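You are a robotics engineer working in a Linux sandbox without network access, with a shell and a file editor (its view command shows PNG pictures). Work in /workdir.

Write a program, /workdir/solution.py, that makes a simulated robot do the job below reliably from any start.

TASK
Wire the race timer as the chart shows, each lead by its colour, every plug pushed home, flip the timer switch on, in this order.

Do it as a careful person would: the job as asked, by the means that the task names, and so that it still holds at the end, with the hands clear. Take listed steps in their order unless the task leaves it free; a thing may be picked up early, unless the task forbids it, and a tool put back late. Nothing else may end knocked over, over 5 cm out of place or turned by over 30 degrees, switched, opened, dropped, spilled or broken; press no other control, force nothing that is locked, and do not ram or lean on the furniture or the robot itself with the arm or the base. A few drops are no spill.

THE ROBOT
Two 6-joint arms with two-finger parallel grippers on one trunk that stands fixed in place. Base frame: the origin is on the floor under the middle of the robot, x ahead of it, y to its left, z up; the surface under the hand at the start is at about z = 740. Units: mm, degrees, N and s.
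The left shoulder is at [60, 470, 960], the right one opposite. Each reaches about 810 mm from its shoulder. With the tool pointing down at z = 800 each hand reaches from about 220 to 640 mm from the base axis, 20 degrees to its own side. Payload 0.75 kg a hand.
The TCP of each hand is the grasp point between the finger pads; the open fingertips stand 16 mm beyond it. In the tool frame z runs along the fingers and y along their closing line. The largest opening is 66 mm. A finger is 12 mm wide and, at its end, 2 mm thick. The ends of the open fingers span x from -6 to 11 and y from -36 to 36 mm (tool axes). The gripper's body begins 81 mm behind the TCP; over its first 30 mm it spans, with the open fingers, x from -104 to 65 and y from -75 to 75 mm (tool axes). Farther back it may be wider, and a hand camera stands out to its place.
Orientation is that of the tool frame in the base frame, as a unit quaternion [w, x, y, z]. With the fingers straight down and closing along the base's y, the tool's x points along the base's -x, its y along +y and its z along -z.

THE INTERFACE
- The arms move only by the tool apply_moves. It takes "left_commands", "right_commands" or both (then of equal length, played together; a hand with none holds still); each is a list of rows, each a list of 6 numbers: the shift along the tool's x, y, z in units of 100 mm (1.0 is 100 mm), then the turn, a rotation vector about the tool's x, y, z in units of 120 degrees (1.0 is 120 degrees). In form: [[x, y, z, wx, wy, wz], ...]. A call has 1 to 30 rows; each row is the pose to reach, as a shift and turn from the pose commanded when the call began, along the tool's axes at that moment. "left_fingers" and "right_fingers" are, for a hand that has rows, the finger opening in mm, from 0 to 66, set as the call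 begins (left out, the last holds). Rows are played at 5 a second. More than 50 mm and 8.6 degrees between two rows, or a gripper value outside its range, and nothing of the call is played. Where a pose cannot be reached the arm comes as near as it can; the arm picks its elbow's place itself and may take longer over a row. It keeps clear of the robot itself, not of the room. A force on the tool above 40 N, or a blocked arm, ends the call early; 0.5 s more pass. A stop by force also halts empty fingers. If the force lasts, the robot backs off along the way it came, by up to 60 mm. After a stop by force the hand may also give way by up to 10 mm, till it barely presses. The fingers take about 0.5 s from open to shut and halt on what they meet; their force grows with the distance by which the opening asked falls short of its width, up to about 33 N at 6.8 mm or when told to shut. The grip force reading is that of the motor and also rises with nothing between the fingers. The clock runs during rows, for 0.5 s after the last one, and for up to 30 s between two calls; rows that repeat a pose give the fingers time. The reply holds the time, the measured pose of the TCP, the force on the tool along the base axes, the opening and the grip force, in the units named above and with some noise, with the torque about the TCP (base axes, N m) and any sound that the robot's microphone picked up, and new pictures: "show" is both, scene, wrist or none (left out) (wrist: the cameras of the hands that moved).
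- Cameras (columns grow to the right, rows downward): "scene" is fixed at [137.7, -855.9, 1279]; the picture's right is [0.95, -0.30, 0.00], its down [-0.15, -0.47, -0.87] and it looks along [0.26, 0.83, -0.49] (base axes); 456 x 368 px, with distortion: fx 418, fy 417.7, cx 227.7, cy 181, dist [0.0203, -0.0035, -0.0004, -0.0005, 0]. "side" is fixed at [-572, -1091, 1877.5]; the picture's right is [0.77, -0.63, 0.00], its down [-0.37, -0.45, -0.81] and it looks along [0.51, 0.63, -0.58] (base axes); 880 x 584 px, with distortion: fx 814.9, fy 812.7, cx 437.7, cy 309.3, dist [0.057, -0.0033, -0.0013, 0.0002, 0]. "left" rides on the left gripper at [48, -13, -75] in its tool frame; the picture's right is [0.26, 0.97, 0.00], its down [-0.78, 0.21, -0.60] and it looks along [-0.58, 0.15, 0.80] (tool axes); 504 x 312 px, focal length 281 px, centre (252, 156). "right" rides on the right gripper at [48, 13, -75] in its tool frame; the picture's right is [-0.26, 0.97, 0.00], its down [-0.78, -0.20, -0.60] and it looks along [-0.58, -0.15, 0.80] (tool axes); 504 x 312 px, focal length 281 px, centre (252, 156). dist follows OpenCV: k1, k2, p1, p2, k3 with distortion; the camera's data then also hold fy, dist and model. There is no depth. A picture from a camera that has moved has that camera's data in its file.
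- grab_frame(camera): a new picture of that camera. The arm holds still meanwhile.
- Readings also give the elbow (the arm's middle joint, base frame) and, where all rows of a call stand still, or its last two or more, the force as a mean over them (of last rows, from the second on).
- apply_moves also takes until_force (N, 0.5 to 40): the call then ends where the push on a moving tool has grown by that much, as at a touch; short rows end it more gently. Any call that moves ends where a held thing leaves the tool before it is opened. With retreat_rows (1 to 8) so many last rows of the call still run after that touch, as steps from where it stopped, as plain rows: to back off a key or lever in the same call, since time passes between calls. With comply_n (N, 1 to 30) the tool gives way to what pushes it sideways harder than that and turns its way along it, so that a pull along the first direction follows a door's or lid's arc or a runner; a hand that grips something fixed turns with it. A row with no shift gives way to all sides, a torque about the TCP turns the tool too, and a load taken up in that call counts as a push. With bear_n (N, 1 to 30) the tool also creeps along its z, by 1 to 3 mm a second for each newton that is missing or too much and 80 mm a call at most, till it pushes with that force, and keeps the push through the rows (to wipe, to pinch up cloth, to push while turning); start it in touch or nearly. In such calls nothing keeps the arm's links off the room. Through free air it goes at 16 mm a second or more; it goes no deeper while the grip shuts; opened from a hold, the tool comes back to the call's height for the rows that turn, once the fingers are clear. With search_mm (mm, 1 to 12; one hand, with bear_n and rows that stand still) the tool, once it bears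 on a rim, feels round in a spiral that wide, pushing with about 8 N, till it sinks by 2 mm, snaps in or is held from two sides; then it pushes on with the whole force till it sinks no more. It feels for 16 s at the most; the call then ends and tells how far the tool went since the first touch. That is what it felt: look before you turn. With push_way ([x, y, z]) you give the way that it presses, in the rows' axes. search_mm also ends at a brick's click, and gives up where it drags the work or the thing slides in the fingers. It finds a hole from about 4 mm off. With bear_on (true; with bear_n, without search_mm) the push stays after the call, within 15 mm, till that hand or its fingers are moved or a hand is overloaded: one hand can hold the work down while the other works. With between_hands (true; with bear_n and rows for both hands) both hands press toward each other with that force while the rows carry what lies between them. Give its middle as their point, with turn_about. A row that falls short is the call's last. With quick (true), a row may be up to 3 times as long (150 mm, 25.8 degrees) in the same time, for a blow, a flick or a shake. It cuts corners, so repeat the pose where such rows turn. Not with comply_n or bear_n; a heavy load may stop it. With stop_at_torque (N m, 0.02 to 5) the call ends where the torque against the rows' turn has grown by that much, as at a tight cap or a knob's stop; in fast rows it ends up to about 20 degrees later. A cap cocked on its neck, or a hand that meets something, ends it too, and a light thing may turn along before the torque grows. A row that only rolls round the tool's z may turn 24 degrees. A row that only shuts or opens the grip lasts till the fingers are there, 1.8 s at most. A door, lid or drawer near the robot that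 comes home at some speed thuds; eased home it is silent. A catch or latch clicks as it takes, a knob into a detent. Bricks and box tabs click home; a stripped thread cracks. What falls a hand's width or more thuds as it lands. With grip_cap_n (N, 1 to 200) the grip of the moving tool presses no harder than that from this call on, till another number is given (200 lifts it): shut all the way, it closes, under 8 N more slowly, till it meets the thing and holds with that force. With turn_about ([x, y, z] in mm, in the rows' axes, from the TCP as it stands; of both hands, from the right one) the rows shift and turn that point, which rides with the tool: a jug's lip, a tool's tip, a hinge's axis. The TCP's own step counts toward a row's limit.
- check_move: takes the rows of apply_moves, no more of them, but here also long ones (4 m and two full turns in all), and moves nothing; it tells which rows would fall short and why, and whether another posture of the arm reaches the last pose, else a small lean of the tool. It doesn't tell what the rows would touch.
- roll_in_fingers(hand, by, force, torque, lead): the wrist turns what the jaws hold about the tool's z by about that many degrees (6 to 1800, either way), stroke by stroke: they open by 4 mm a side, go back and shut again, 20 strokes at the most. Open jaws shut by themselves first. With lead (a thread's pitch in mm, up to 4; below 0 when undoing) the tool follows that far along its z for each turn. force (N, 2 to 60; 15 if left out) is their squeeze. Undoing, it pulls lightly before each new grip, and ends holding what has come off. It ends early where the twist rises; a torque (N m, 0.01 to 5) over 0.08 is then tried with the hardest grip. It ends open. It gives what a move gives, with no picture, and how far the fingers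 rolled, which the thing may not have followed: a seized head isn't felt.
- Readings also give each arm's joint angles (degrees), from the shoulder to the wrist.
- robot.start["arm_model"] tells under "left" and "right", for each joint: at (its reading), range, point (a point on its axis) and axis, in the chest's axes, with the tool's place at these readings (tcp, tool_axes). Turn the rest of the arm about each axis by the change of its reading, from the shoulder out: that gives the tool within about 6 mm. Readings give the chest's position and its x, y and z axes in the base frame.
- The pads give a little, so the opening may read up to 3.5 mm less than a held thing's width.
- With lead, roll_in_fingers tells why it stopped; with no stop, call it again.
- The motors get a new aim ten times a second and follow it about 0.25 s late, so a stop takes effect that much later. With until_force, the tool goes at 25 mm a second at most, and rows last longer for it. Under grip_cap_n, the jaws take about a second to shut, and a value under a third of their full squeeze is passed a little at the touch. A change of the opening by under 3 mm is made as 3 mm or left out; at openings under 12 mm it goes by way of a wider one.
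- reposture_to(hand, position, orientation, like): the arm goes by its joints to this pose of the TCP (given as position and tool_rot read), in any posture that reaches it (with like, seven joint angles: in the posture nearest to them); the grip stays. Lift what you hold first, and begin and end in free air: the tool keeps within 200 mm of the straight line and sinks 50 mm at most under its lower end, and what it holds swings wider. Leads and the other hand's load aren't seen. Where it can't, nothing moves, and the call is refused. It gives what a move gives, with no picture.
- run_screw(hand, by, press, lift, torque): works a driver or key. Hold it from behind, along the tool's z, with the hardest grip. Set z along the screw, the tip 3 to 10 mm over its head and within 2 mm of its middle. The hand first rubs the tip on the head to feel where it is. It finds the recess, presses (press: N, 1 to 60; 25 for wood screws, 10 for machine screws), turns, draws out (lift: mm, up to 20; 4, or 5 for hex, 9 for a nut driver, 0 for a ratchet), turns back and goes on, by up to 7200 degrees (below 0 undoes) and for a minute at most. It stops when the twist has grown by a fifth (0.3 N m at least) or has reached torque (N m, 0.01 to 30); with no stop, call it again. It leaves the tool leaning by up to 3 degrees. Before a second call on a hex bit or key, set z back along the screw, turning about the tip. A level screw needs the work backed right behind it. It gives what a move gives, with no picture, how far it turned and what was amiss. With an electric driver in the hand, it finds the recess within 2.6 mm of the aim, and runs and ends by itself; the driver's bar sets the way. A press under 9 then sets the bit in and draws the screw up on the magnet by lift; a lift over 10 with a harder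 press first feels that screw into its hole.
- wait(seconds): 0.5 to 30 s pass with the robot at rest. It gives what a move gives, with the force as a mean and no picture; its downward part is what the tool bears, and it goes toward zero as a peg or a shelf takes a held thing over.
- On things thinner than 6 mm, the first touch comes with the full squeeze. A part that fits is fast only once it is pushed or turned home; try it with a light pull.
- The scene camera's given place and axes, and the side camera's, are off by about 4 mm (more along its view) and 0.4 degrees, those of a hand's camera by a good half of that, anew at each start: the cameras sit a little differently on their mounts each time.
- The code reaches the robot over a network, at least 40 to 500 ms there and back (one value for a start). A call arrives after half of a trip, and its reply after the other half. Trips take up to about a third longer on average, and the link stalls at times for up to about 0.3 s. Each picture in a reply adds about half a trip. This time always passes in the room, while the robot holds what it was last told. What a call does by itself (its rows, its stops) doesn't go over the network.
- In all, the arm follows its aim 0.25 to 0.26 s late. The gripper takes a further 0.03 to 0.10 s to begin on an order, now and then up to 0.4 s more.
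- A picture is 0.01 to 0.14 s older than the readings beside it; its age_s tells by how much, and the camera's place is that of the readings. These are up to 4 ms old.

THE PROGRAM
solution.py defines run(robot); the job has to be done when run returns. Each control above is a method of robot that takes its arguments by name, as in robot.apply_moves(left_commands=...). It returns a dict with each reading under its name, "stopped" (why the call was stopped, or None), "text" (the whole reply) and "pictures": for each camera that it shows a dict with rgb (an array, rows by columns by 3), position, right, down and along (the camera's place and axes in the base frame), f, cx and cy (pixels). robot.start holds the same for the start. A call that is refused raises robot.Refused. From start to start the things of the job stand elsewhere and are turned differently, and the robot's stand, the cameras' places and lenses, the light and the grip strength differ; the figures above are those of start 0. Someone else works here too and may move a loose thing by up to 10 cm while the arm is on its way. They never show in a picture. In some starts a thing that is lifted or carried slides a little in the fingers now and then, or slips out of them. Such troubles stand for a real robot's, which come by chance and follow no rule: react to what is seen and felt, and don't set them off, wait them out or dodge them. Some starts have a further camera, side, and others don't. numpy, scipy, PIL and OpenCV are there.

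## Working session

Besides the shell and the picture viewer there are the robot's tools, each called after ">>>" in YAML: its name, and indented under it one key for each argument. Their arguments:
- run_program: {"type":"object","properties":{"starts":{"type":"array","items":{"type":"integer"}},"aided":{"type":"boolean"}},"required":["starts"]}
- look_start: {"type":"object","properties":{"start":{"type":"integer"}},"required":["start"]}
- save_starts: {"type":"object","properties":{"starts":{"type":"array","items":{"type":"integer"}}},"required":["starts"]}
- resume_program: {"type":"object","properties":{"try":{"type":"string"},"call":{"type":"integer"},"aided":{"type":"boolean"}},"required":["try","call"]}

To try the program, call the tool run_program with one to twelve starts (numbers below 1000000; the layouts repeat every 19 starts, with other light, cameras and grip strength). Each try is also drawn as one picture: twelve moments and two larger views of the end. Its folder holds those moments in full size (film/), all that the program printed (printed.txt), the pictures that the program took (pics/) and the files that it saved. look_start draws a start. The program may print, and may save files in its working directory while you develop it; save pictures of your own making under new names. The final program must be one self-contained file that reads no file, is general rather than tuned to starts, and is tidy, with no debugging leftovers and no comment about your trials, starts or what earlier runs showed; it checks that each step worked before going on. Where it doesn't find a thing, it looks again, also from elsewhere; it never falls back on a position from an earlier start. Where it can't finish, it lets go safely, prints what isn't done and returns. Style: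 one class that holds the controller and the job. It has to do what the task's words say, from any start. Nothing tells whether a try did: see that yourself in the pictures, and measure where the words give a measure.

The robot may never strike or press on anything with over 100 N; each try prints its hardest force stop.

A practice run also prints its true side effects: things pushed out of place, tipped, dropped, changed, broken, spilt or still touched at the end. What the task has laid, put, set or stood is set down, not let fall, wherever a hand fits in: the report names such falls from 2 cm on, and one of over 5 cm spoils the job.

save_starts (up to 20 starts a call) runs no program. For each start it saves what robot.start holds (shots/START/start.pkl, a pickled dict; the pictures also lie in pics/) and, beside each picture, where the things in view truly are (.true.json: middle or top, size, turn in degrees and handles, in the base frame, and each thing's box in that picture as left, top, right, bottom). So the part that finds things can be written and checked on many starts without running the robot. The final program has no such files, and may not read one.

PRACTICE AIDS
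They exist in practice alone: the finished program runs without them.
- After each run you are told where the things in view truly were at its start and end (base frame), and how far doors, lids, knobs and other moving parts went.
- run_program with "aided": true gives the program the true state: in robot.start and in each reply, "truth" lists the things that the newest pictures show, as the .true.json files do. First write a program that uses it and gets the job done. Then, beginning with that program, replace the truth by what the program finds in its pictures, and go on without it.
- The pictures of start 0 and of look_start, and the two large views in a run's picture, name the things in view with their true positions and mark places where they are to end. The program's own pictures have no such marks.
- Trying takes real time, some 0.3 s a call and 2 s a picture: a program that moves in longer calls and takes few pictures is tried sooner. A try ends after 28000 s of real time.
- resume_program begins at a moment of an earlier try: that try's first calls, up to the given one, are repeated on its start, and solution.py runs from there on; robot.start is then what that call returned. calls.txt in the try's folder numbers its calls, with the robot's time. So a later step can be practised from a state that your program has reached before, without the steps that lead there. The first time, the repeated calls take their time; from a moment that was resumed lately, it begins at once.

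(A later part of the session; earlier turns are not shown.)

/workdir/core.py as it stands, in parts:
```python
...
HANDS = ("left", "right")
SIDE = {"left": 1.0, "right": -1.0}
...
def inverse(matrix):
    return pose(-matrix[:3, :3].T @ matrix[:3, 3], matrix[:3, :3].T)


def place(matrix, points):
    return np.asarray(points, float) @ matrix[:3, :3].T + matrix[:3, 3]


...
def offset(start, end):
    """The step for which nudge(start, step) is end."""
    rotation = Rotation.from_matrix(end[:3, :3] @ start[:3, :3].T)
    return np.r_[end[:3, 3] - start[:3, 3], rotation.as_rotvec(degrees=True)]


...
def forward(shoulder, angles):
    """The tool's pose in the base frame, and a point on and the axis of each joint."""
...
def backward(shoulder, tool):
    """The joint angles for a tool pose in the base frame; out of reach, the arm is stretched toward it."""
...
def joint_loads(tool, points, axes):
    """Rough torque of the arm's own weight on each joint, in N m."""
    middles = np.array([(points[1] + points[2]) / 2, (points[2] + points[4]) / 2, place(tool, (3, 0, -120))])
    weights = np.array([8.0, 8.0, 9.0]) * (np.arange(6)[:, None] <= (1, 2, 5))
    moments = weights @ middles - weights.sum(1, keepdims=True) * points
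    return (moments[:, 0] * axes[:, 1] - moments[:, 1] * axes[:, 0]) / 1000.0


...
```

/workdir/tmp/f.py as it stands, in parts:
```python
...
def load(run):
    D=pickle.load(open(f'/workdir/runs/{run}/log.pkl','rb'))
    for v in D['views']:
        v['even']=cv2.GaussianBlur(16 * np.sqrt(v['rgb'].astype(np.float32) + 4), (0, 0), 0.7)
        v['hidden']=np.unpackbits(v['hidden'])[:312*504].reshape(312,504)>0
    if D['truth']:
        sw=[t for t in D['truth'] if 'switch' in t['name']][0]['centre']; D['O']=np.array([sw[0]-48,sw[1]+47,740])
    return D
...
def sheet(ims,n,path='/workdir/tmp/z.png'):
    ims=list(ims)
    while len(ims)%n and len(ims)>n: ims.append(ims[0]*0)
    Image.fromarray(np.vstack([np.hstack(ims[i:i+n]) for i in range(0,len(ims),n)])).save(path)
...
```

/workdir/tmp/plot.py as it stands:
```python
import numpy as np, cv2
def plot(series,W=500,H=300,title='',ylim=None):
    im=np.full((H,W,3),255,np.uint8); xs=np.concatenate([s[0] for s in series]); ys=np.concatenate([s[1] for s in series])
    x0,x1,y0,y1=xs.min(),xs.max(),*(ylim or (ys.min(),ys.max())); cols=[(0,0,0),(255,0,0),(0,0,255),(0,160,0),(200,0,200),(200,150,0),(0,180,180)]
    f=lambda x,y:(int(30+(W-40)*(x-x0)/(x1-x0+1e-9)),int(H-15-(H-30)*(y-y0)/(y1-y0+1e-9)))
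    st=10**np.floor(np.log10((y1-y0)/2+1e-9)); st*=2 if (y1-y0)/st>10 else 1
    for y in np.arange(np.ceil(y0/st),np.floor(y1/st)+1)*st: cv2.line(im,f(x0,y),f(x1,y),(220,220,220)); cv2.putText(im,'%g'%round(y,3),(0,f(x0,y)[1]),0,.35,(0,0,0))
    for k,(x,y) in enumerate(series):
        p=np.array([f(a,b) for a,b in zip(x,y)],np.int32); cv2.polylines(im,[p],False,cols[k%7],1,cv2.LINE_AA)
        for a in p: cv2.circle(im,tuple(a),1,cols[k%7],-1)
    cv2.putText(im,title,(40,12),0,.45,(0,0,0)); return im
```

```bash
cd /workdir/tmp; export OMP_NUM_THREADS=1 OPENBLAS_NUM_THREADS=1; cat > t4.py <<'E'
from f import *
run=sys.argv[1]; D=pickle.load(open(f'../runs/{run}/log.pkl','rb'))
for rng in sys.argv[2:]:
    a,b=map(int,rng.split('-')); T0=None
    for h,aim,rd,T,r,n in D['calls']:
        if a<=n<=b:
            if T0 is None: T0=T
            d=offset(T0,T); tip=place(T@inverse(T0),T0[:3,3]+(25,0,-10))-(T0[:3,3]+(25,0,-10))
            print(n,'tip',tip,'rot',d[3:],'aim',offset(rd,aim)[:3],'F',r[h+'_force'],'T',r[h+'_ft_torque'],'w',r[h+'_gripper_width'],'z %.1f'%T[2,3],r['stopped'] and 'STOP')
    print()
print([k for k in r if not k.startswith(('left','right'))])
E
python3 t4.py 016_start0 70-80 91-100 186-195 45-48 204-207;  python3 t4.py 016_start3 142-152 240-246
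```

```text
70 tip [0. 0. 0.] rot [0. 0. 0.] aim [ 3.7  0.6 -0.6] F [-5.4, 3.0, 0.3] T [-0.05, -0.08, -0.05] w 11.8 z 52.1 None
71 tip [ 1.   0.2 -0.1] rot [0.  0.1 0. ] aim [7.3 4.1 1.6] F [-8.0, 2.7, -1.1] T [-0.01, -0.04, -0.03] w 11.8 z 52.1 None
72 tip [ 2.1 -0.2 -0.5] rot [0. 0. 0.] aim [13.9  8.5  5.2] F [-10.9, 2.0, -0.8] T [0.08, 0.14, 0.0] w 11.8 z 51.6 None
73 tip [ 3.1 -0.1 -0.1] rot [-0.1  0.  -0.1] aim [19.1 11.5  7.1] F [-12.8, 1.4, -3.5] T [0.1, 0.12, -0.03] w 11.8 z 52.0 None
74 tip [ 4.2 -0.3 -0.4] rot [-0.1  0.  -0. ] aim [24.  15.1  9.8] F [-18.4, 2.8, -1.2] T [-0.03, 0.09, -0.05] w 11.8 z 51.7 None
75 tip [ 5.  -0.2 -0.5] rot [-0.1  0.  -0. ] aim [27.6 17.3 11.5] F [-20.7, 3.8, -0.6] T [-0.04, 0.13, -0.01] w 11.8 z 51.6 None
76 tip [ 6.3 -0.4 -0.6] rot [ 0.1 -0.  -0.2] aim [30.4 19.7 13.2] F [-26.3, 4.4, -0.3] T [-0.33, -0.06, -0.11] w 11.8 z 51.4 None
77 tip [ 6.4 -0.5 -0.8] rot [ 0.1  0.  -0.2] aim [36.5 23.4 15.8] F [-30.8, 6.9, 0.7] T [-0.21, -0.39, -0.08] w 11.8 z 51.3 None
78 tip [ 6.4 -0.6 -0.8] rot [ 0.1  0.  -0.2] aim [41.5 27.1 18.3] F [-34.7, 9.0, -1.6] T [-0.59, -0.95, -0.21] w 11.8 z 51.3 None
79 tip [ 5.9  0.  -0.4] rot [ 0.2  0.2 -0.2] aim [0. 0. 0.] F [-4.6, 2.9, 3.4] T [-0.1, -0.44, -0.08] w 11.8 z 51.8 STOP
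80 tip [ 5.8  0.  -0.3] rot [ 0.1  0.3 -0.2] aim [0.1 0.  1.9] F [-2.0, 1.5, -0.3] T [-0.05, -0.37, -0.04] w 11.8 z 51.9 None

91 tip [0. 0. 0.] rot [0. 0. 0.] aim [ 3.5  1.5 -1.6] F [-8.1, 3.9, 5.5] T [-0.06, -0.1, 0.01] w 11.8 z 51.2 None
92 tip [1.  0.1 0.3] rot [-0.1  0.  -0.1] aim [7.3 4.4 0.3] F [-7.1, 3.3, 0.3] T [0.06, 0.07, 0.0] w 11.8 z 51.5 None
93 tip [3.4 0.1 0. ] rot [-0.2  0.1 -0. ] aim [12.6  8.5  3.6] F [-11.1, 3.6, 2.1] T [-0.04, -0.02, -0.07] w 11.8 z 51.3 None
94 tip [ 4.8 -0.3 -0. ] rot [-0.3  0.2 -0. ] aim [18.6 12.1  6. ] F [-15.6, 4.2, 1.7] T [0.07, 0.22, 0.06] w 11.8 z 51.3 None
95 tip [ 5.4 -0.  -0. ] rot [-0.3  0.2 -0.1] aim [24.3 15.   8.4] F [-19.3, 4.9, -0.4] T [0.0, 0.17, 0.05] w 11.8 z 51.3 None
96 tip [ 6.5 -0.2 -0.4] rot [-0.4  0.3 -0.2] aim [27.1 17.4 10.3] F [-21.9, 5.1, 1.2] T [-0.13, 0.09, 0.0] w 11.8 z 51.0 None
97 tip [ 6.6 -0.3 -0.6] rot [-0.1  0.5  0. ] aim [31.4 19.9 12. ] F [-26.9, 6.7, 5.6] T [0.05, 0.4, 0.06] w 11.8 z 50.9 None
98 tip [ 6.7 -0.3 -0.7] rot [-0.1  0.5  0. ] aim [36.2 23.4 14.6] F [-30.4, 6.8, 4.5] T [-0.1, 0.27, -0.02] w 11.8 z 50.8 None
99 tip [ 6.8 -0.3 -0.8] rot [-0.   0.5  0. ] aim [41.  27.  17.2] F [-35.1, 8.3, 6.1] T [-0.01, 0.31, -0.03] w 11.8 z 50.6 None
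100 tip [ 6.3  0.1 -0.2] rot [-0.   0.6 -0.1] aim [0. 0. 0.] F [-2.3, 2.5, 4.5] T [-0.04, -0.12, -0.04] w 11.8 z 51.2 STOP

186 tip [0. 0. 0.] rot [0. 0. 0.] aim [4.8 1.7 0.3] F [-4.8, 3.2, -0.1] T [-0.05, -0.05, -0.02] w 11.8 z 55.4 None
187 tip [ 0.6  0.2 -0.9] rot [ 0.1  0.2 -0.2] aim [9.5 4.3 3.2] F [-7.8, 3.4, -0.2] T [-0.07, 0.0, -0.06] w 11.8 z 54.6 None
188 tip [ 1.8  0.1 -1.8] rot [-0.2  0.1  0.2] aim [15.6  8.5  7.1] F [-9.3, 2.4, -2.0] T [0.02, 0.22, 0.07] w 11.8 z 53.7 None
189 tip [ 2.7 -0.1 -1.9] rot [-0.   0.2 -0.3] aim [21.  11.7  9.6] F [-13.3, 2.3, -4.1] T [0.02, 0.13, -0.05] w 11.8 z 53.5 None
190 tip [ 3.9 -0.1 -2.3] rot [-0.3  0.1 -0.3] aim [25.7 14.9 12.4] F [-15.1, 1.8, -4.9] T [0.03, 0.28, 0.05] w 11.8 z 53.2 None
191 tip [ 4.7 -0.2 -2.2] rot [-0.1  0.1 -0.2] aim [29.4 17.3 13.9] F [-19.6, 2.7, -5.6] T [-0.08, 0.16, -0.1] w 11.8 z 53.2 None
192 tip [ 5.3 -0.2 -2.3] rot [-0.1  0.1 -0.2] aim [33.1 19.6 15.6] F [-22.5, 4.0, -3.9] T [0.0, 0.16, -0.03] w 11.8 z 53.1 None
193 tip [ 5.6 -0.2 -2.4] rot [-0.1  0.1 -0.2] aim [38.2 23.2 18.1] F [-25.5, 3.8, -5.6] T [-0.07, 0.21, -0.06] w 11.8 z 53.0 None
194 tip [ 9.5 -0.1 -2.3] rot [-0.4 -0.1 -0.3] aim [39.5 26.6 20.6] F [-23.8, 1.5, -7.5] T [0.02, 0.34, -0.03] w 11.8 z 53.1 None
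195 tip [ 9.3  0.5 -2.1] rot [-0.3  0.1 -0.3] aim [ 0.2 -0.5  1.7] F [0.0, 1.2, 2.8] T [0.03, -0.16, 0.0] w 11.8 z 53.3 None

46 tip [0. 0. 0.] rot [0. 0. 0.] aim [ -1.7   0.5 -11.7] F [-4.6, -7.1, 20.3] T [-0.36, 0.11, 0.11] w 23.9 z 13.6 None
47 tip [-0.1  0.   0.1] rot [-0.   0.  -0.4] aim [0. 0. 0.] F [0.4, -0.2, 4.8] T [-0.05, 0.02, -0.03] w 11.8 z 13.7 STOP
48 tip [-3.3 -3.1 29.1] rot [-0.9  0.6  0.4] aim [2.5 3.3 7.9] F [0.6, 0.9, -3.7] T [0.13, -0.04, -0.02] w 12.9 z 42.9 None

205 tip [-0. -0.  0.] rot [0. 0. 0.] aim [-11.8   2.1 -22.5] F [-2.5, 13.1, 34.5] T [0.69, 0.3, -0.12] w 25.8 z 29.6 None
206 tip [-2.  -1.2  1. ] rot [-0.   0.3  0.6] aim [0. 0. 0.] F [0.5, -1.3, -1.0] T [0.02, -0.09, 0.03] w 2.3 z 30.7 STOP
207 tip [-2.4  0.6  0.8] rot [0.4 0.4 0.6] aim [ 0.4 -1.8  4.1] F [0.7, -0.4, -1.4] T [-0.08, -0.05, 0.01] w 22.4 z 30.6 None

['stopped', 'text', 'clock', 'chest position', 'chest axes', 'stops so far']
142 tip [-0.  0.  0.] rot [0. 0. 0.] aim [3.4 2.8 0.1] F [-5.5, 1.9, 0.8] T [-0.02, -0.1, -0.01] w 11.8 z 53.9 None
143 tip [ 0.5 -0.  -0.5] rot [ 0.1 -0.1  0. ] aim [7.6 3.7 3.4] F [-6.3, 0.4, -0.2] T [0.06, 0.2, 0.01] w 11.8 z 53.5 None
144 tip [ 1.9 -0.2 -0.2] rot [ 0.  -0.2 -0.1] aim [12.4  5.8  6.2] F [-8.9, 0.4, -3.6] T [0.05, 0.35, 0.07] w 11.8 z 53.7 None
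145 tip [ 2.5 -0.1 -0.3] rot [ 0.1 -0.3  0. ] aim [17.4  7.3  8.7] F [-11.5, 0.8, -3.5] T [0.03, 0.35, 0.04] w 11.8 z 53.5 None
146 tip [ 4.7 -0.1  0.1] rot [-0.1 -0.7 -0.1] aim [20.2  8.8 10.9] F [-11.9, 0.3, -6.9] T [0.0, 0.34, -0.03] w 11.8 z 53.8 None
147 tip [ 5.1 -0.2  0.1] rot [ 0.  -0.5 -0. ] aim [24.8 10.2 12.5] F [-18.1, 1.8, -4.2] T [-0.03, 0.12, -0.12] w 11.8 z 53.8 None
148 tip [ 5.5 -0.2  0.1] rot [ 0.  -0.3 -0. ] aim [27.5 11.4 14. ] F [-19.5, 1.1, -5.5] T [0.08, 0.44, 0.01] w 11.8 z 53.9 None
149 tip [ 5.8 -0.4  0. ] rot [ 0.  -0.3 -0.1] aim [31.8 13.3 16.6] F [-23.5, 2.1, -4.9] T [0.09, 0.33, 0.0] w 11.8 z 53.8 None
150 tip [ 6.7 -0.4 -0.1] rot [ 0.  -0.5 -0. ] aim [35.3 15.2 19.3] F [-26.6, 2.7, -5.0] T [0.11, 0.53, 0.04] w 11.8 z 53.6 None
151 tip [ 8.  -0.9 -0.3] rot [-0.1 -0.2 -0.1] aim [40.4 18.2 22.9] F [-35.0, 4.4, -2.3] T [0.0, 0.2, -0.03] w 11.8 z 53.5 None
152 tip [7.9 0.5 0.1] rot [ 0.  -0.1  0. ] aim [0. 0. 0.] F [-4.3, 1.1, 4.4] T [-0.04, -0.27, 0.02] w 11.8 z 54.0 STOP

240 tip [-0. -0.  0.] rot [0. 0. 0.] aim [ 2.3  0.5 -0. ] F [-7.1, 5.6, 1.8] T [-0.05, -0.09, -0.01] w 11.8 z 52.1 None
241 tip [ 0.2 -0.1 -0.2] rot [-0.   0.1  0.1] aim [11.6  7.4  1.8] F [-8.4, 3.1, 3.9] T [0.1, 0.12, 0.06] w 11.8 z 52.0 None
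242 tip [3.7 0.3 0.4] rot [-0.3 -0.4 -0.3] aim [19.4 14.9  4.2] F [-8.9, 2.9, 1.3] T [0.08, 0.12, -0.02] w 11.8 z 52.3 None
243 tip [7.5 0.  0.1] rot [ 0.  -0.2  0.1] aim [27.3 21.9  6.4] F [-12.8, 1.6, 1.7] T [0.13, 0.15, 0.06] w 11.8 z 52.0 None
244 tip [ 8.5 -0.3  0.3] rot [-0.1 -0.4 -0. ] aim [38.2 29.   8.4] F [-20.4, 8.2, 2.1] T [0.02, 0.07, 0.02] w 11.8 z 52.2 None
245 tip [ 9.1 -0.6  0.1] rot [-0.1 -0.2  0.2] aim [44.  34.   9.8] F [-23.5, 9.2, 2.1] T [-0.09, 0.14, 0.04] w 11.8 z 52.1 None
246 tip [12.8 -0.5 -0.1] rot [-0.2 -0.6 -0.2] aim [46.3 38.3 11.6] F [-21.2, 4.2, -2.5] T [0.1, 0.17, -0.03] w 11.8 z 51.7 None

['stopped', 'text', 'clock', 'chest position', 'chest axes', 'stops so far']
```

```bash
cd /workdir/tmp; export OMP_NUM_THREADS=1 OPENBLAS_NUM_THREADS=1; cat > t5.py <<'E'
from f import *
from plot import plot
np.set_printoptions(precision=2)
ims=[]
for run in sys.argv[1:]:
  D=pickle.load(open(f'../runs/{run}/log.pkl','rb'))
  for hand in HANDS:
    sh=np.array([60,470*SIDE[hand],960.]); X=[];Y=[];L=[]
    for h,aim,rd,T,r,n in D['calls']:
        if h!=hand or r['stopped']: continue
        q=backward(sh,rd); t,pts,ax=forward(sh,q); F=-np.array(r[h+'_force']); M=-np.array(r[h+'_ft_torque'])
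        X.append(backward(sh,aim)-q); Y.append(np.cross(ax,t[:3,3]-pts)@F/1000+ax@M); L.append(joint_loads(t,pts,ax))
    X,Y,L=map(np.array,(X,Y,L)); K=[];R=[];G=[]
    for j in range(6):
        A=np.c_[X[:,j],L[:,j] if j in(1,2) else 0*L[:,j],np.ones(len(X))]; c=np.linalg.lstsq(A,Y[:,j],rcond=None)[0]; K.append(c[0]); G.append(c[1]); R.append(np.std(A@c-Y[:,j]))
    print(run,hand,len(X),'K',np.array(K),'g',np.array(G)[1:3],'res',np.array(R),'range',np.ptp(X,axis=0))
    if len(X)>60:
        row=[]
        for j in range(5):
            im=np.full((240,300,3),255,np.uint8); x=X[:,j]; y=Y[:,j]
            for a,b in zip(x,y): cv2.circle(im,(int(10+280*(a-x.min())/np.ptp(x)),int(230-220*(b-y.min())/np.ptp(y))),2,(0,0,0),-1)
            cv2.putText(im,'j%d dq %.1f..%.1f tau %.1f..%.1f'%(j,x.min(),x.max(),y.min(),y.max()),(2,12),0,.4,(255,0,0)); ims.append(im)
sheet(ims,5)
E
python3 t5.py 016_start0 016_start3 016_start21
```

```text
016_start0 left 142 K [1.13 2.42 3.62 0.8  2.06 0.02] g [-0.48  0.4 ] res [0.36 2.21 2.05 0.34 1.03 0.04] range [6.91 4.63 5.91 4.11 4.36 2.4 ]
016_start0 right 19 K [-0.11  1.24  0.49 -0.04  0.08  0.02] g [-0.19 -0.65] res [0.25 1.32 1.03 0.09 0.76 0.03] range [0.69 3.34 3.86 1.35 1.85 1.31]
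016_start3 left 128 K [1.06 2.51 4.34 0.76 2.33 0.02] g [ 0.11 -0.06] res [0.31 2.21 1.12 0.39 0.93 0.04] range [6.29 2.83 4.33 3.41 3.44 2.51]
016_start3 right 63 K [1.16 0.53 2.96 0.87 1.89 0.07] g [-0.06 -0.29] res [0.36 1.65 1.97 0.31 1.08 0.04] range [6.84 2.96 2.82 3.14 2.95 1.34]
016_start21 left 112 K [1.24 2.17 2.32 0.96 1.79 0.02] g [-0.28 -3.75] res [0.4  2.58 2.51 0.36 1.31 0.04] range [8.04 4.91 8.08 3.64 5.8  1.6 ]
016_start21 right 22 K [0.74 2.17 1.57 0.07 0.1  0.04] g [ 0.1  -0.34] res [0.27 1.95 0.97 0.09 0.82 0.03] range [0.64 3.28 2.11 1.26 1.95 1.25]
```

View /workdir/tmp/z.png

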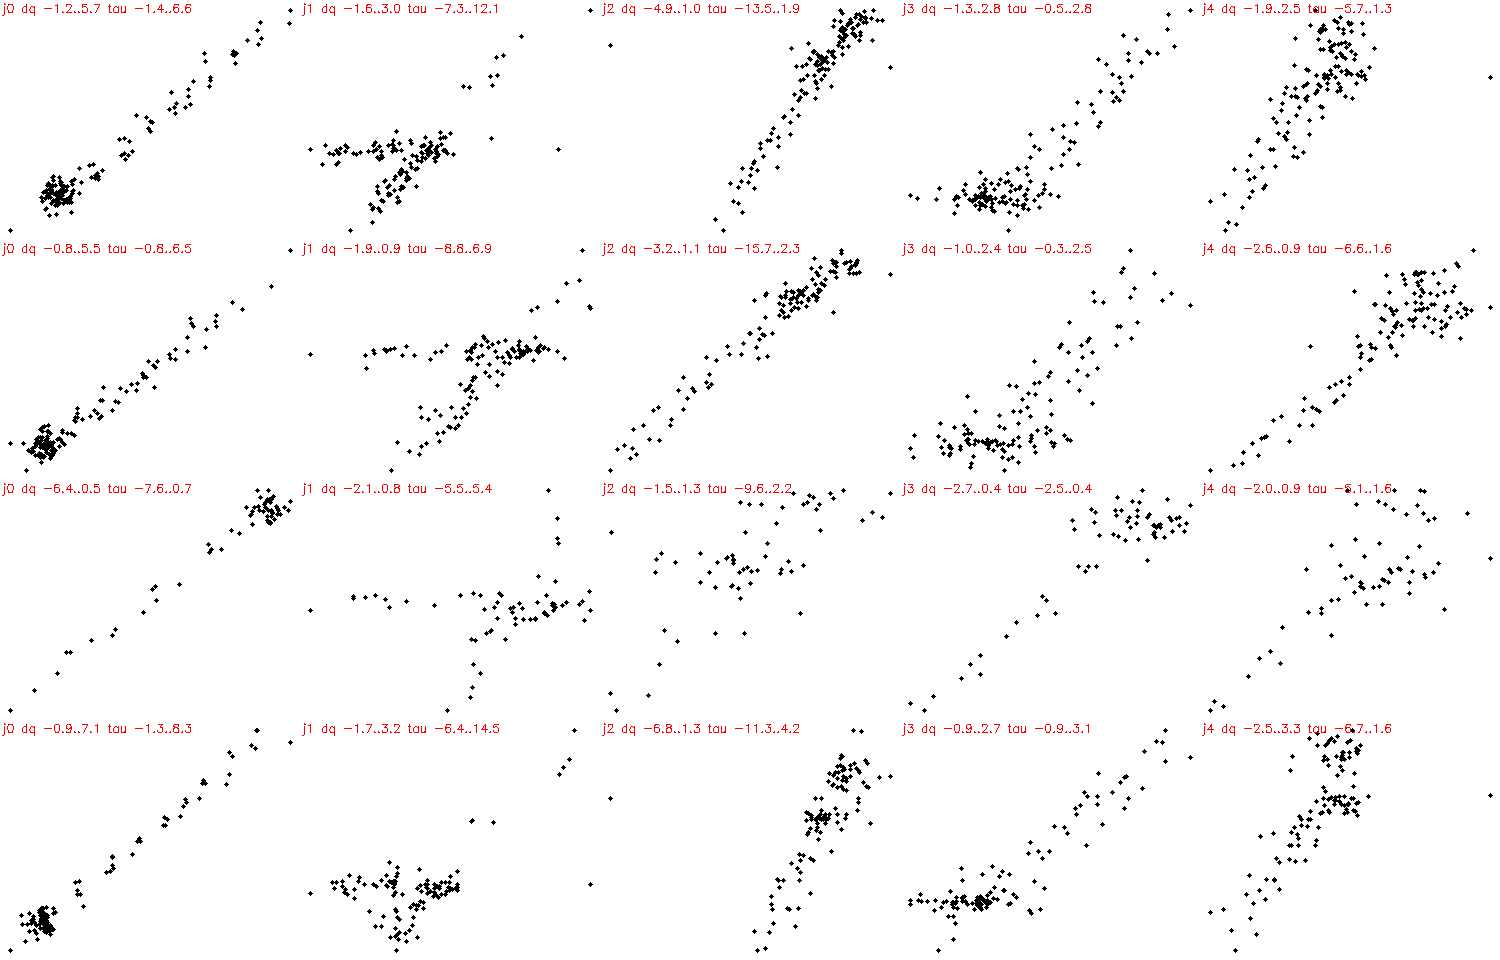

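```bash
cd /workdir/tmp; export OMP_NUM_THREADS=1 OPENBLAS_NUM_THREADS=1; cat > t5.py <<'E'
from f import *
np.set_printoptions(precision=2)
for run in sys.argv[1:]:
    D=pickle.load(open(f'../runs/{run}/log.pkl','rb')); seg=[]; segs=[]
    for h,aim,rd,T,r,n in D['calls']:
        sh=np.array([60,470*SIDE[h],960.]); q=backward(sh,rd); t,pts,ax=forward(sh,q); F=-np.array(r[h+'_force']); M=-np.array(r[h+'_ft_torque'])
        if T[0,3]>-32 and T[2,3]<62 and F[0]>3 and not r['stopped']: seg.append((n,h,backward(sh,aim)-q,np.cross(ax,t[:3,3]-pts)@F/1000+ax@M,q,F))
        else:
            if len(seg)>5: segs.append(seg)
            seg=[]
    for s in segs:
        X=np.array([a[2] for a in s]); Y=np.array([a[3] for a in s]); K=[];C=[];R=[]
        for j in range(6): c=np.polyfit(X[:,j],Y[:,j],1); K.append(c[0]); C.append(-c[1]/c[0]); R.append(np.std(np.polyval(c,X[:,j])-Y[:,j]))
        print(run[4:],s[0][1][0],s[0][0],'K',np.array(K)[:5],'dq0',np.array(C)[:5],'res',np.array(R)[:5],'q',s[0][4].round()[:5])
E
python3 t5.py 016_start0 016_start3 016_start21; python3 - <<'E'
from f import *
D=pickle.load(open(f'../runs/016_start3/log.pkl','rb'))
for h,aim,rd,T,r,n in D['calls']:
    sh=np.array([60,470*SIDE[h],960.]); q=backward(sh,rd); d=backward(sh,aim)-q
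    if d[1]<-.9 and abs(r[h+'_force'][0])<5 and n<140: print(n,h[0],d,offset(rd,aim)[:3],r[h+'_force'],T[:3,3].round())
E
```

```text
start0 l 68 K [1.15 4.63 5.17 1.07 2.62] dq0 [-0.17  0.44  0.19  0.28 -0.02] res [0.29 0.46 0.56 0.19 0.14] q [-37.  45.  88.  19.  35.]
start0 l 91 K [1.19 3.63 5.4  0.88 2.36] dq0 [ 0.34  0.58 -0.28 -0.41  0.77] res [0.2  0.93 0.34 0.16 0.24] q [-37.  43.  90.  21.  34.]
start0 l 112 K [1.17 4.94 5.31 0.83 2.45] dq0 [ 0.22  0.55 -0.09 -0.39  0.52] res [0.29 0.68 0.87 0.14 0.47] q [-37.  43.  90.  22.  34.]
start0 l 136 K [1.29 3.67 4.4  1.04 2.68] dq0 [ 0.47  0.71  0.04 -0.17  0.57] res [0.31 0.81 0.33 0.25 0.25] q [-37.  43.  90.  21.  35.]
start0 l 186 K [1.33 6.25 4.6  0.97 3.09] dq0 [0.51 0.33 0.09 0.15 0.04] res [0.15 0.57 0.36 0.14 0.28] q [-37.  43.  89.  18.  37.]
start3 r 69 K [1.17 5.12 6.83 1.06 1.89] dq0 [ 0.05  0.34 -0.08 -0.24  0.55] res [0.23 0.76 0.83 0.09 0.5 ] q [40. 55. 65.  0. 57.]
start3 r 115 K [1.25 2.16 2.36 1.   1.67] dq0 [-0.32  0.53  1.41  0.    0.47] res [0.2  0.62 1.35 0.09 0.35] q [ 51.  61.  55. -17.  53.]
start3 l 140 K [1.1  6.06 4.54 0.92 2.18] dq0 [ 0.14  0.37 -0.08  0.28  0.47] res [0.14 0.81 0.85 0.12 0.24] q [-25.  39.  97.   9.  37.]
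start3 l 157 K [1.19 8.   4.28 0.93 2.66] dq0 [ 0.26  0.22  0.09 -0.41  0.41] res [0.28 0.54 0.4  0.18 0.33] q [-25.  38.  98.   9.  37.]
start3 l 193 K [1.02 4.75 5.29 0.79 2.05] dq0 [-0.08  0.3  -0.21 -0.32  0.81] res [0.21 0.75 0.85 0.16 0.47] q [-26.  35. 102.  15.  31.]
start3 l 210 K [1.1  6.06 5.09 1.05 2.36] dq0 [-0.02  0.38 -0.05 -0.01  0.35] res [0.29 0.61 0.54 0.39 0.27] q [-26.  36. 104.  25.  26.]
start3 l 238 K [1.08 2.83 3.94 0.98 1.37] dq0 [-0.21  0.28  0.45 -0.58  1.14] res [0.35 1.26 1.16 0.25 0.79] q [-47.  62.  53.  10.  61.]
start21 l 71 K [1.37 3.49 4.62 1.03 1.77] dq0 [0.27 0.52 0.31 0.16 0.64] res [0.29 0.72 1.13 0.14 0.39] q [-37.  58.  61.   8.  54.]
start21 l 94 K [1.31 4.61 5.97 1.09 2.13] dq0 [ 0.01  0.8  -0.46 -0.22  0.72] res [0.27 0.65 0.86 0.15 0.51] q [-37.  56.  61.   8.  54.]
start21 l 115 K [1.16 5.64 4.77 0.96 2.38] dq0 [-0.08  0.87 -0.39 -0.4   0.73] res [0.28 0.79 0.61 0.18 0.49] q [-38.  56.  61.   8.  55.]
start21 l 129 K [1.19 4.95 4.35 1.14 2.33] dq0 [-0.01  0.72 -0.27 -0.25  0.52] res [0.34 0.65 0.95 0.14 0.49] q [-37.  56.  61.   8.  54.]
7 l [ 0.2 -1.1  0.6  0.1 -0.4  0.3] [0.8 1.4 5.9] [3.1, -3.0, -1.2] [-111.   99.  128.]
26 r [-0.1 -1.1  0.5  0.2 -0.1 -0.4] [ 0.2 -1.   7.5] [3.7, 4.4, -1.3] [-110.  -99.  126.]
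54 l [-0.2 -1.3 -0.2 -0.2  0.   0. ] [ 0.5 -5.1 11.9] [-0.3, -0.3, -3.7] [-203.   10.   68.]
62 r [ 0.1 -2.1  1.2  0.4 -0.5  0. ] [-0.8  3.  14.7] [1.6, 4.6, -3.0] [-199.   -2.   26.]
94 r [ 0.2 -1.3  0.4  0.3 -0.2 -0.1] [-1.1  3.  11. ] [3.3, 5.8, -3.0] [-140.    2.   34.]
96 r [-0.  -1.6  0.7  0.1 -0.1  0. ] [ 0.4  0.4 11.1] [4.1, 6.6, -2.5] [-84. -80.  47.]
112 r [ 0.2 -1.7  0.7 -0.4 -0.2  0.5] [ 0.3  2.4 13.1] [4.8, 5.7, -2.2] [-43. -82.  39.]
123 r [ 0.1 -1.5  0.5 -0.   0.2 -0.1] [-0.6  0.5 11.7] [4.7, 6.0, -1.8] [-30. -81.  86.]
132 l [-0.1 -1.9  0.5  0.2  0.1 -0. ] [ 2.  -2.5 15.2] [1.1, -2.6, -2.4] [-44.  75.  36.]
```

```bash
cd /workdir; ls; wc -l parts/*; cat build.sh; cat parts/a_geo.py
```

```text
__pycache__
build.sh
core.py
old
parts
pics
runs
shots
solution.py
start0
tmp
  189 parts/a_geo.py
  315 parts/b_see.py
  206 parts/c_plug.py
  291 parts/d_ctl.py
  356 parts/e_job.py
 1357 total
#!/bin/bash
cd /workdir; cat parts/[a-z]_*.py > core.py
"""Wire the race timer as its chart shows, then switch it on.

Everything is planned in the frame of the row of boxes: the origin lies on the table, in the
plane of the sockets; x points into the sockets, y to the robot's left and z up.
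Lengths are in mm and angles in degrees. A pose is a 4 x 4 matrix.
"""
import math

import cv2
import numpy as np
from scipy import ndimage
from scipy.spatial.transform import Rotation

HANDS = ("left", "right")
SIDE = {"left": 1.0, "right": -1.0}
TABLE_HEIGHT = 740.0

# The boxes as (colour, middle y, width), their common height, depth and edge radius.
BOXES = (("yellow", 269.3, 60.0), ("black", 174.9, 70.0), ("white", 0.0, 210.0),
         ("grey", -174.3, 89.8), ("green", -293.3, 89.0))
BOX_FOOT, BOX_HEIGHT, BOX_DEPTH, BOX_RADIUS = 1.1, 69.7, 70.0, 4.0
SOCKET_HEIGHT = 40.0
# Each socket as (y, colour of the lead that the chart draws to it).
SOCKETS = {
    "gate box": (269.4, "yellow"), "battery": (174.9, "black"), "timer power": (80.0, "black"),
    "timer gate": (40.0, "yellow"), "timer lane 1": (0.0, "red"), "timer lane 2": (-40.0, "blue"),
    "timer screen": (-80.0, "grey"), "screen": (-174.5, "grey"),
    "finish lane 1": (-273.8, "red"), "finish lane 2": (-313.3, "blue"),
}
# Half width and half height of the hole that takes each lead's plug.
HOLES = {"yellow": (2.0, 2.0), "red": (2.0, 2.0), "blue": (2.0, 2.0),
         "black": (2.9, 2.9), "grey": (7.0, 2.7)}

# Outlines of the two fingers in the left hand's picture, by opening; the right is its mirror.
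FINGER_OUTLINES = {
    12: ([(0, 145), (50, 101), (122, 116), (241, 86), (243, 104), (178, 312), (0, 312)],
         [(276, 96), (268, 118), (277, 312), (504, 312), (504, 200), (417, 181)]),
    30: ([(0, 88), (50, 92), (92, 101), (216, 80), (215, 102), (130, 312), (0, 312)],
         [(300, 102), (290, 125), (310, 312), (504, 312), (504, 200), (470, 194)]),
    66: ([(0, 76), (50, 74), (100, 71), (163, 67), (162, 95), (30, 312), (0, 312)],
         [(346, 113), (334, 135), (375, 312), (504, 312), (504, 192), (470, 175)]),
}


# ---------------------------------------------------------------- poses

def turn(vector):
    """Rotation matrix (or matrices) of a rotation vector in degrees."""
    return Rotation.from_rotvec(vector, degrees=True).as_matrix()


def pose(position=(0, 0, 0), axes=np.eye(3)):
    matrix = np.eye(4)
    matrix[:3, :3], matrix[:3, 3] = axes, position
    return matrix


def inverse(matrix):
    return pose(-matrix[:3, :3].T @ matrix[:3, 3], matrix[:3, :3].T)


def place(matrix, points):
    return np.asarray(points, float) @ matrix[:3, :3].T + matrix[:3, 3]


def nudge(matrix, step):
    """Shift a pose by step[:3] and turn it about its own origin by step[3:], in outer axes."""
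    return pose(matrix[:3, 3] + step[:3], turn(step[3:6]) @ matrix[:3, :3])


def offset(start, end):
    """The step for which nudge(start, step) is end."""
    rotation = Rotation.from_matrix(end[:3, :3] @ start[:3, :3].T)
    return np.r_[end[:3, 3] - start[:3, 3], rotation.as_rotvec(degrees=True)]


def shifted(matrix, x=0.0, y=0.0, z=0.0):
    return pose(matrix[:3, 3] + (x, y, z), matrix[:3, :3])


def about(axis, angle):
    """Rotation matrix about x, y or z (0, 1 or 2)."""
    first, second = (axis + 1) % 3, (axis + 2) % 3
    matrix = np.eye(3)
    matrix[first, first] = matrix[second, second] = math.cos(math.radians(angle))
    matrix[second, first] = math.sin(math.radians(angle))
    matrix[first, second] = -matrix[second, first]
    return matrix


def heading_pose(position, heading, pitch=0.0, roll=0.0):
    """A pose whose x points along the heading, dipping by the pitch."""
    return pose(position, about(2, heading) @ about(1, pitch) @ about(0, roll))


def tool_pose(position, heading, tilt):
    """The tool with its fingers leaning from straight down toward the heading."""
    return heading_pose(position, heading, 180.0 - tilt)


def heading_of(matrix):
    return np.degrees(np.arctan2(matrix[1, 0], matrix[0, 0]))


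def unit(vector):
    return np.asarray(vector, float) / max(np.linalg.norm(vector), 1e-9)


def wrap(angle):
    return (angle + 180.0) % 360.0 - 180.0


def lever(axes, arms):
    """Steps (as columns) of a pose for one degree about each axis, at the given arms from them."""
    return np.vstack([np.radians(np.cross(axes, arms).T), np.transpose(axes)])


# ---------------------------------------------------------------- the arm and the hand

# The joints here are: swivel, lean of the upper arm, bend of the elbow, and the wrist's roll, bend and roll.
UPPER_ARM, FOREARM, WRIST_TO_TOOL = 305.9, 300.0, 200.0
JOINT_RANGES = np.array([(-120, 120), (-60, 81), (8, 160), (-120, 120), (8, 126), (-175, 175)], float)
# In N m a degree.
JOINT_STIFFNESS = np.array([1.25, 4.6, 4.0, 1.1, 1.8, 0.5])
# The rear and front corner of a fingertip in the tool's x, and its place in the tool's z.
TIP_REAR, TIP_FRONT, TIP_DEPTH = 8.2, -1.5, 16.0
# What the hand must keep clear of, as (low, high): the boxes, the switch, the track and the chart.
OBSTACLES = np.array([((0, -340, -50), (70, 301, 70)), ((40, -72, 0), (56, -38, 84)),
                      ((66, -430, -50), (170, 380, 132)), ((170, -330, -50), (400, 330, 450))], float)
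# The robot's own base plate, in the base frame.
BASE_PLATE = np.array([((-400, -700, 600), (186, 700, 834))], float)


def forward(shoulder, angles):
    """The tool's pose in the base frame, and a point on and the axis of each joint."""
    swivel = about(2, angles[0])
    upper = swivel @ about(1, angles[1])
    fore = upper @ about(1, angles[2])
    rolled = fore @ about(2, angles[3])
    axes = rolled @ about(1, angles[4]) @ about(2, angles[5])
    elbow = shoulder + UPPER_ARM * upper[:, 2]
    wrist = elbow + FOREARM * fore[:, 2]
    return (pose(wrist + WRIST_TO_TOOL * axes[:, 2], axes),
            np.array([shoulder, shoulder, elbow, wrist, wrist, wrist]),
            np.array([swivel[:, 2], upper[:, 1], fore[:, 1], fore[:, 2], rolled[:, 1], axes[:, 2]]))


def backward(shoulder, tool):
    """The joint angles for a tool pose in the base frame; out of reach, the arm is stretched toward it."""
    x, y, z = tool[:3, 3] - WRIST_TO_TOOL * tool[:3, 2] - shoulder
    cosine = (x * x + y * y + z * z - UPPER_ARM ** 2 - FOREARM ** 2) / (2 * UPPER_ARM * FOREARM)
    bend = math.acos(max(-1.0, min(1.0, cosine)))
    lean = math.atan2(math.hypot(x, y), z) - math.atan2(FOREARM * math.sin(bend),
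                                                        UPPER_ARM + FOREARM * math.cos(bend))
    arm = np.degrees([math.atan2(y, x), lean, bend])
    wrist = (about(2, arm[0]) @ about(1, arm[1] + arm[2])).T @ tool[:3, :3]
    return np.r_[arm, np.degrees([math.atan2(wrist[1, 2], wrist[0, 2]),
                                  math.atan2(math.hypot(wrist[0, 2], wrist[1, 2]), wrist[2, 2]),
                                  math.atan2(wrist[2, 1], -wrist[2, 0])])]


def joint_room(angles):
    """How far the joints stay from the ends of their ranges; the upper arm's degrees count double."""
    room = np.minimum(angles - JOINT_RANGES[:, 0], JOINT_RANGES[:, 1] - angles)
    return (room * (1, 2, 1, 1, 1, 1)).min()


def joint_loads(tool, points, axes):
    """Rough torque of the arm's own weight on each joint, in N m."""
    middles = np.array([(points[1] + points[2]) / 2, (points[2] + points[4]) / 2, place(tool, (3, 0, -120))])
    weights = np.array([8.0, 8.0, 9.0]) * (np.arange(6)[:, None] <= (1, 2, 5))
    moments = weights @ middles - weights.sum(1, keepdims=True) * points
    return (moments[:, 0] * axes[:, 1] - moments[:, 1] * axes[:, 0]) / 1000.0


def hand_points(opening):
    """Points on the hand's surface, in the tool frame."""
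    sections = ((TIP_DEPTH, TIP_FRONT, TIP_REAR, 2), (0, -4.5, 11, 9), (-25, -9, 16, 14),
                (-50, -14, 20, 18), (-81, -20, 20, 25))
    points = [(x, opening / 2 + thickness, z) for z, *ends, thickness in sections for x in ends]
    points += [(x, y, -81) for x in (-20, 20) for y in (0, 55, 75)]
    points += [(65, 0, -75), (65, 28, -75), (45, 28, -70), (-104, 0, -81), (-104, 35, -81), (-60, 35, -81)]
    return np.vstack([points, np.multiply(points, (1, -1, 1))])


def distance_to(blocks, points):
    """The least distance from any point to any block; below zero inside one."""
    gaps = np.maximum(blocks[:, None, 0] - points, points - blocks[:, None, 1])
    return (np.linalg.norm(np.maximum(gaps, 0), axis=2) + np.minimum(gaps.max(2), 0)).min()
```

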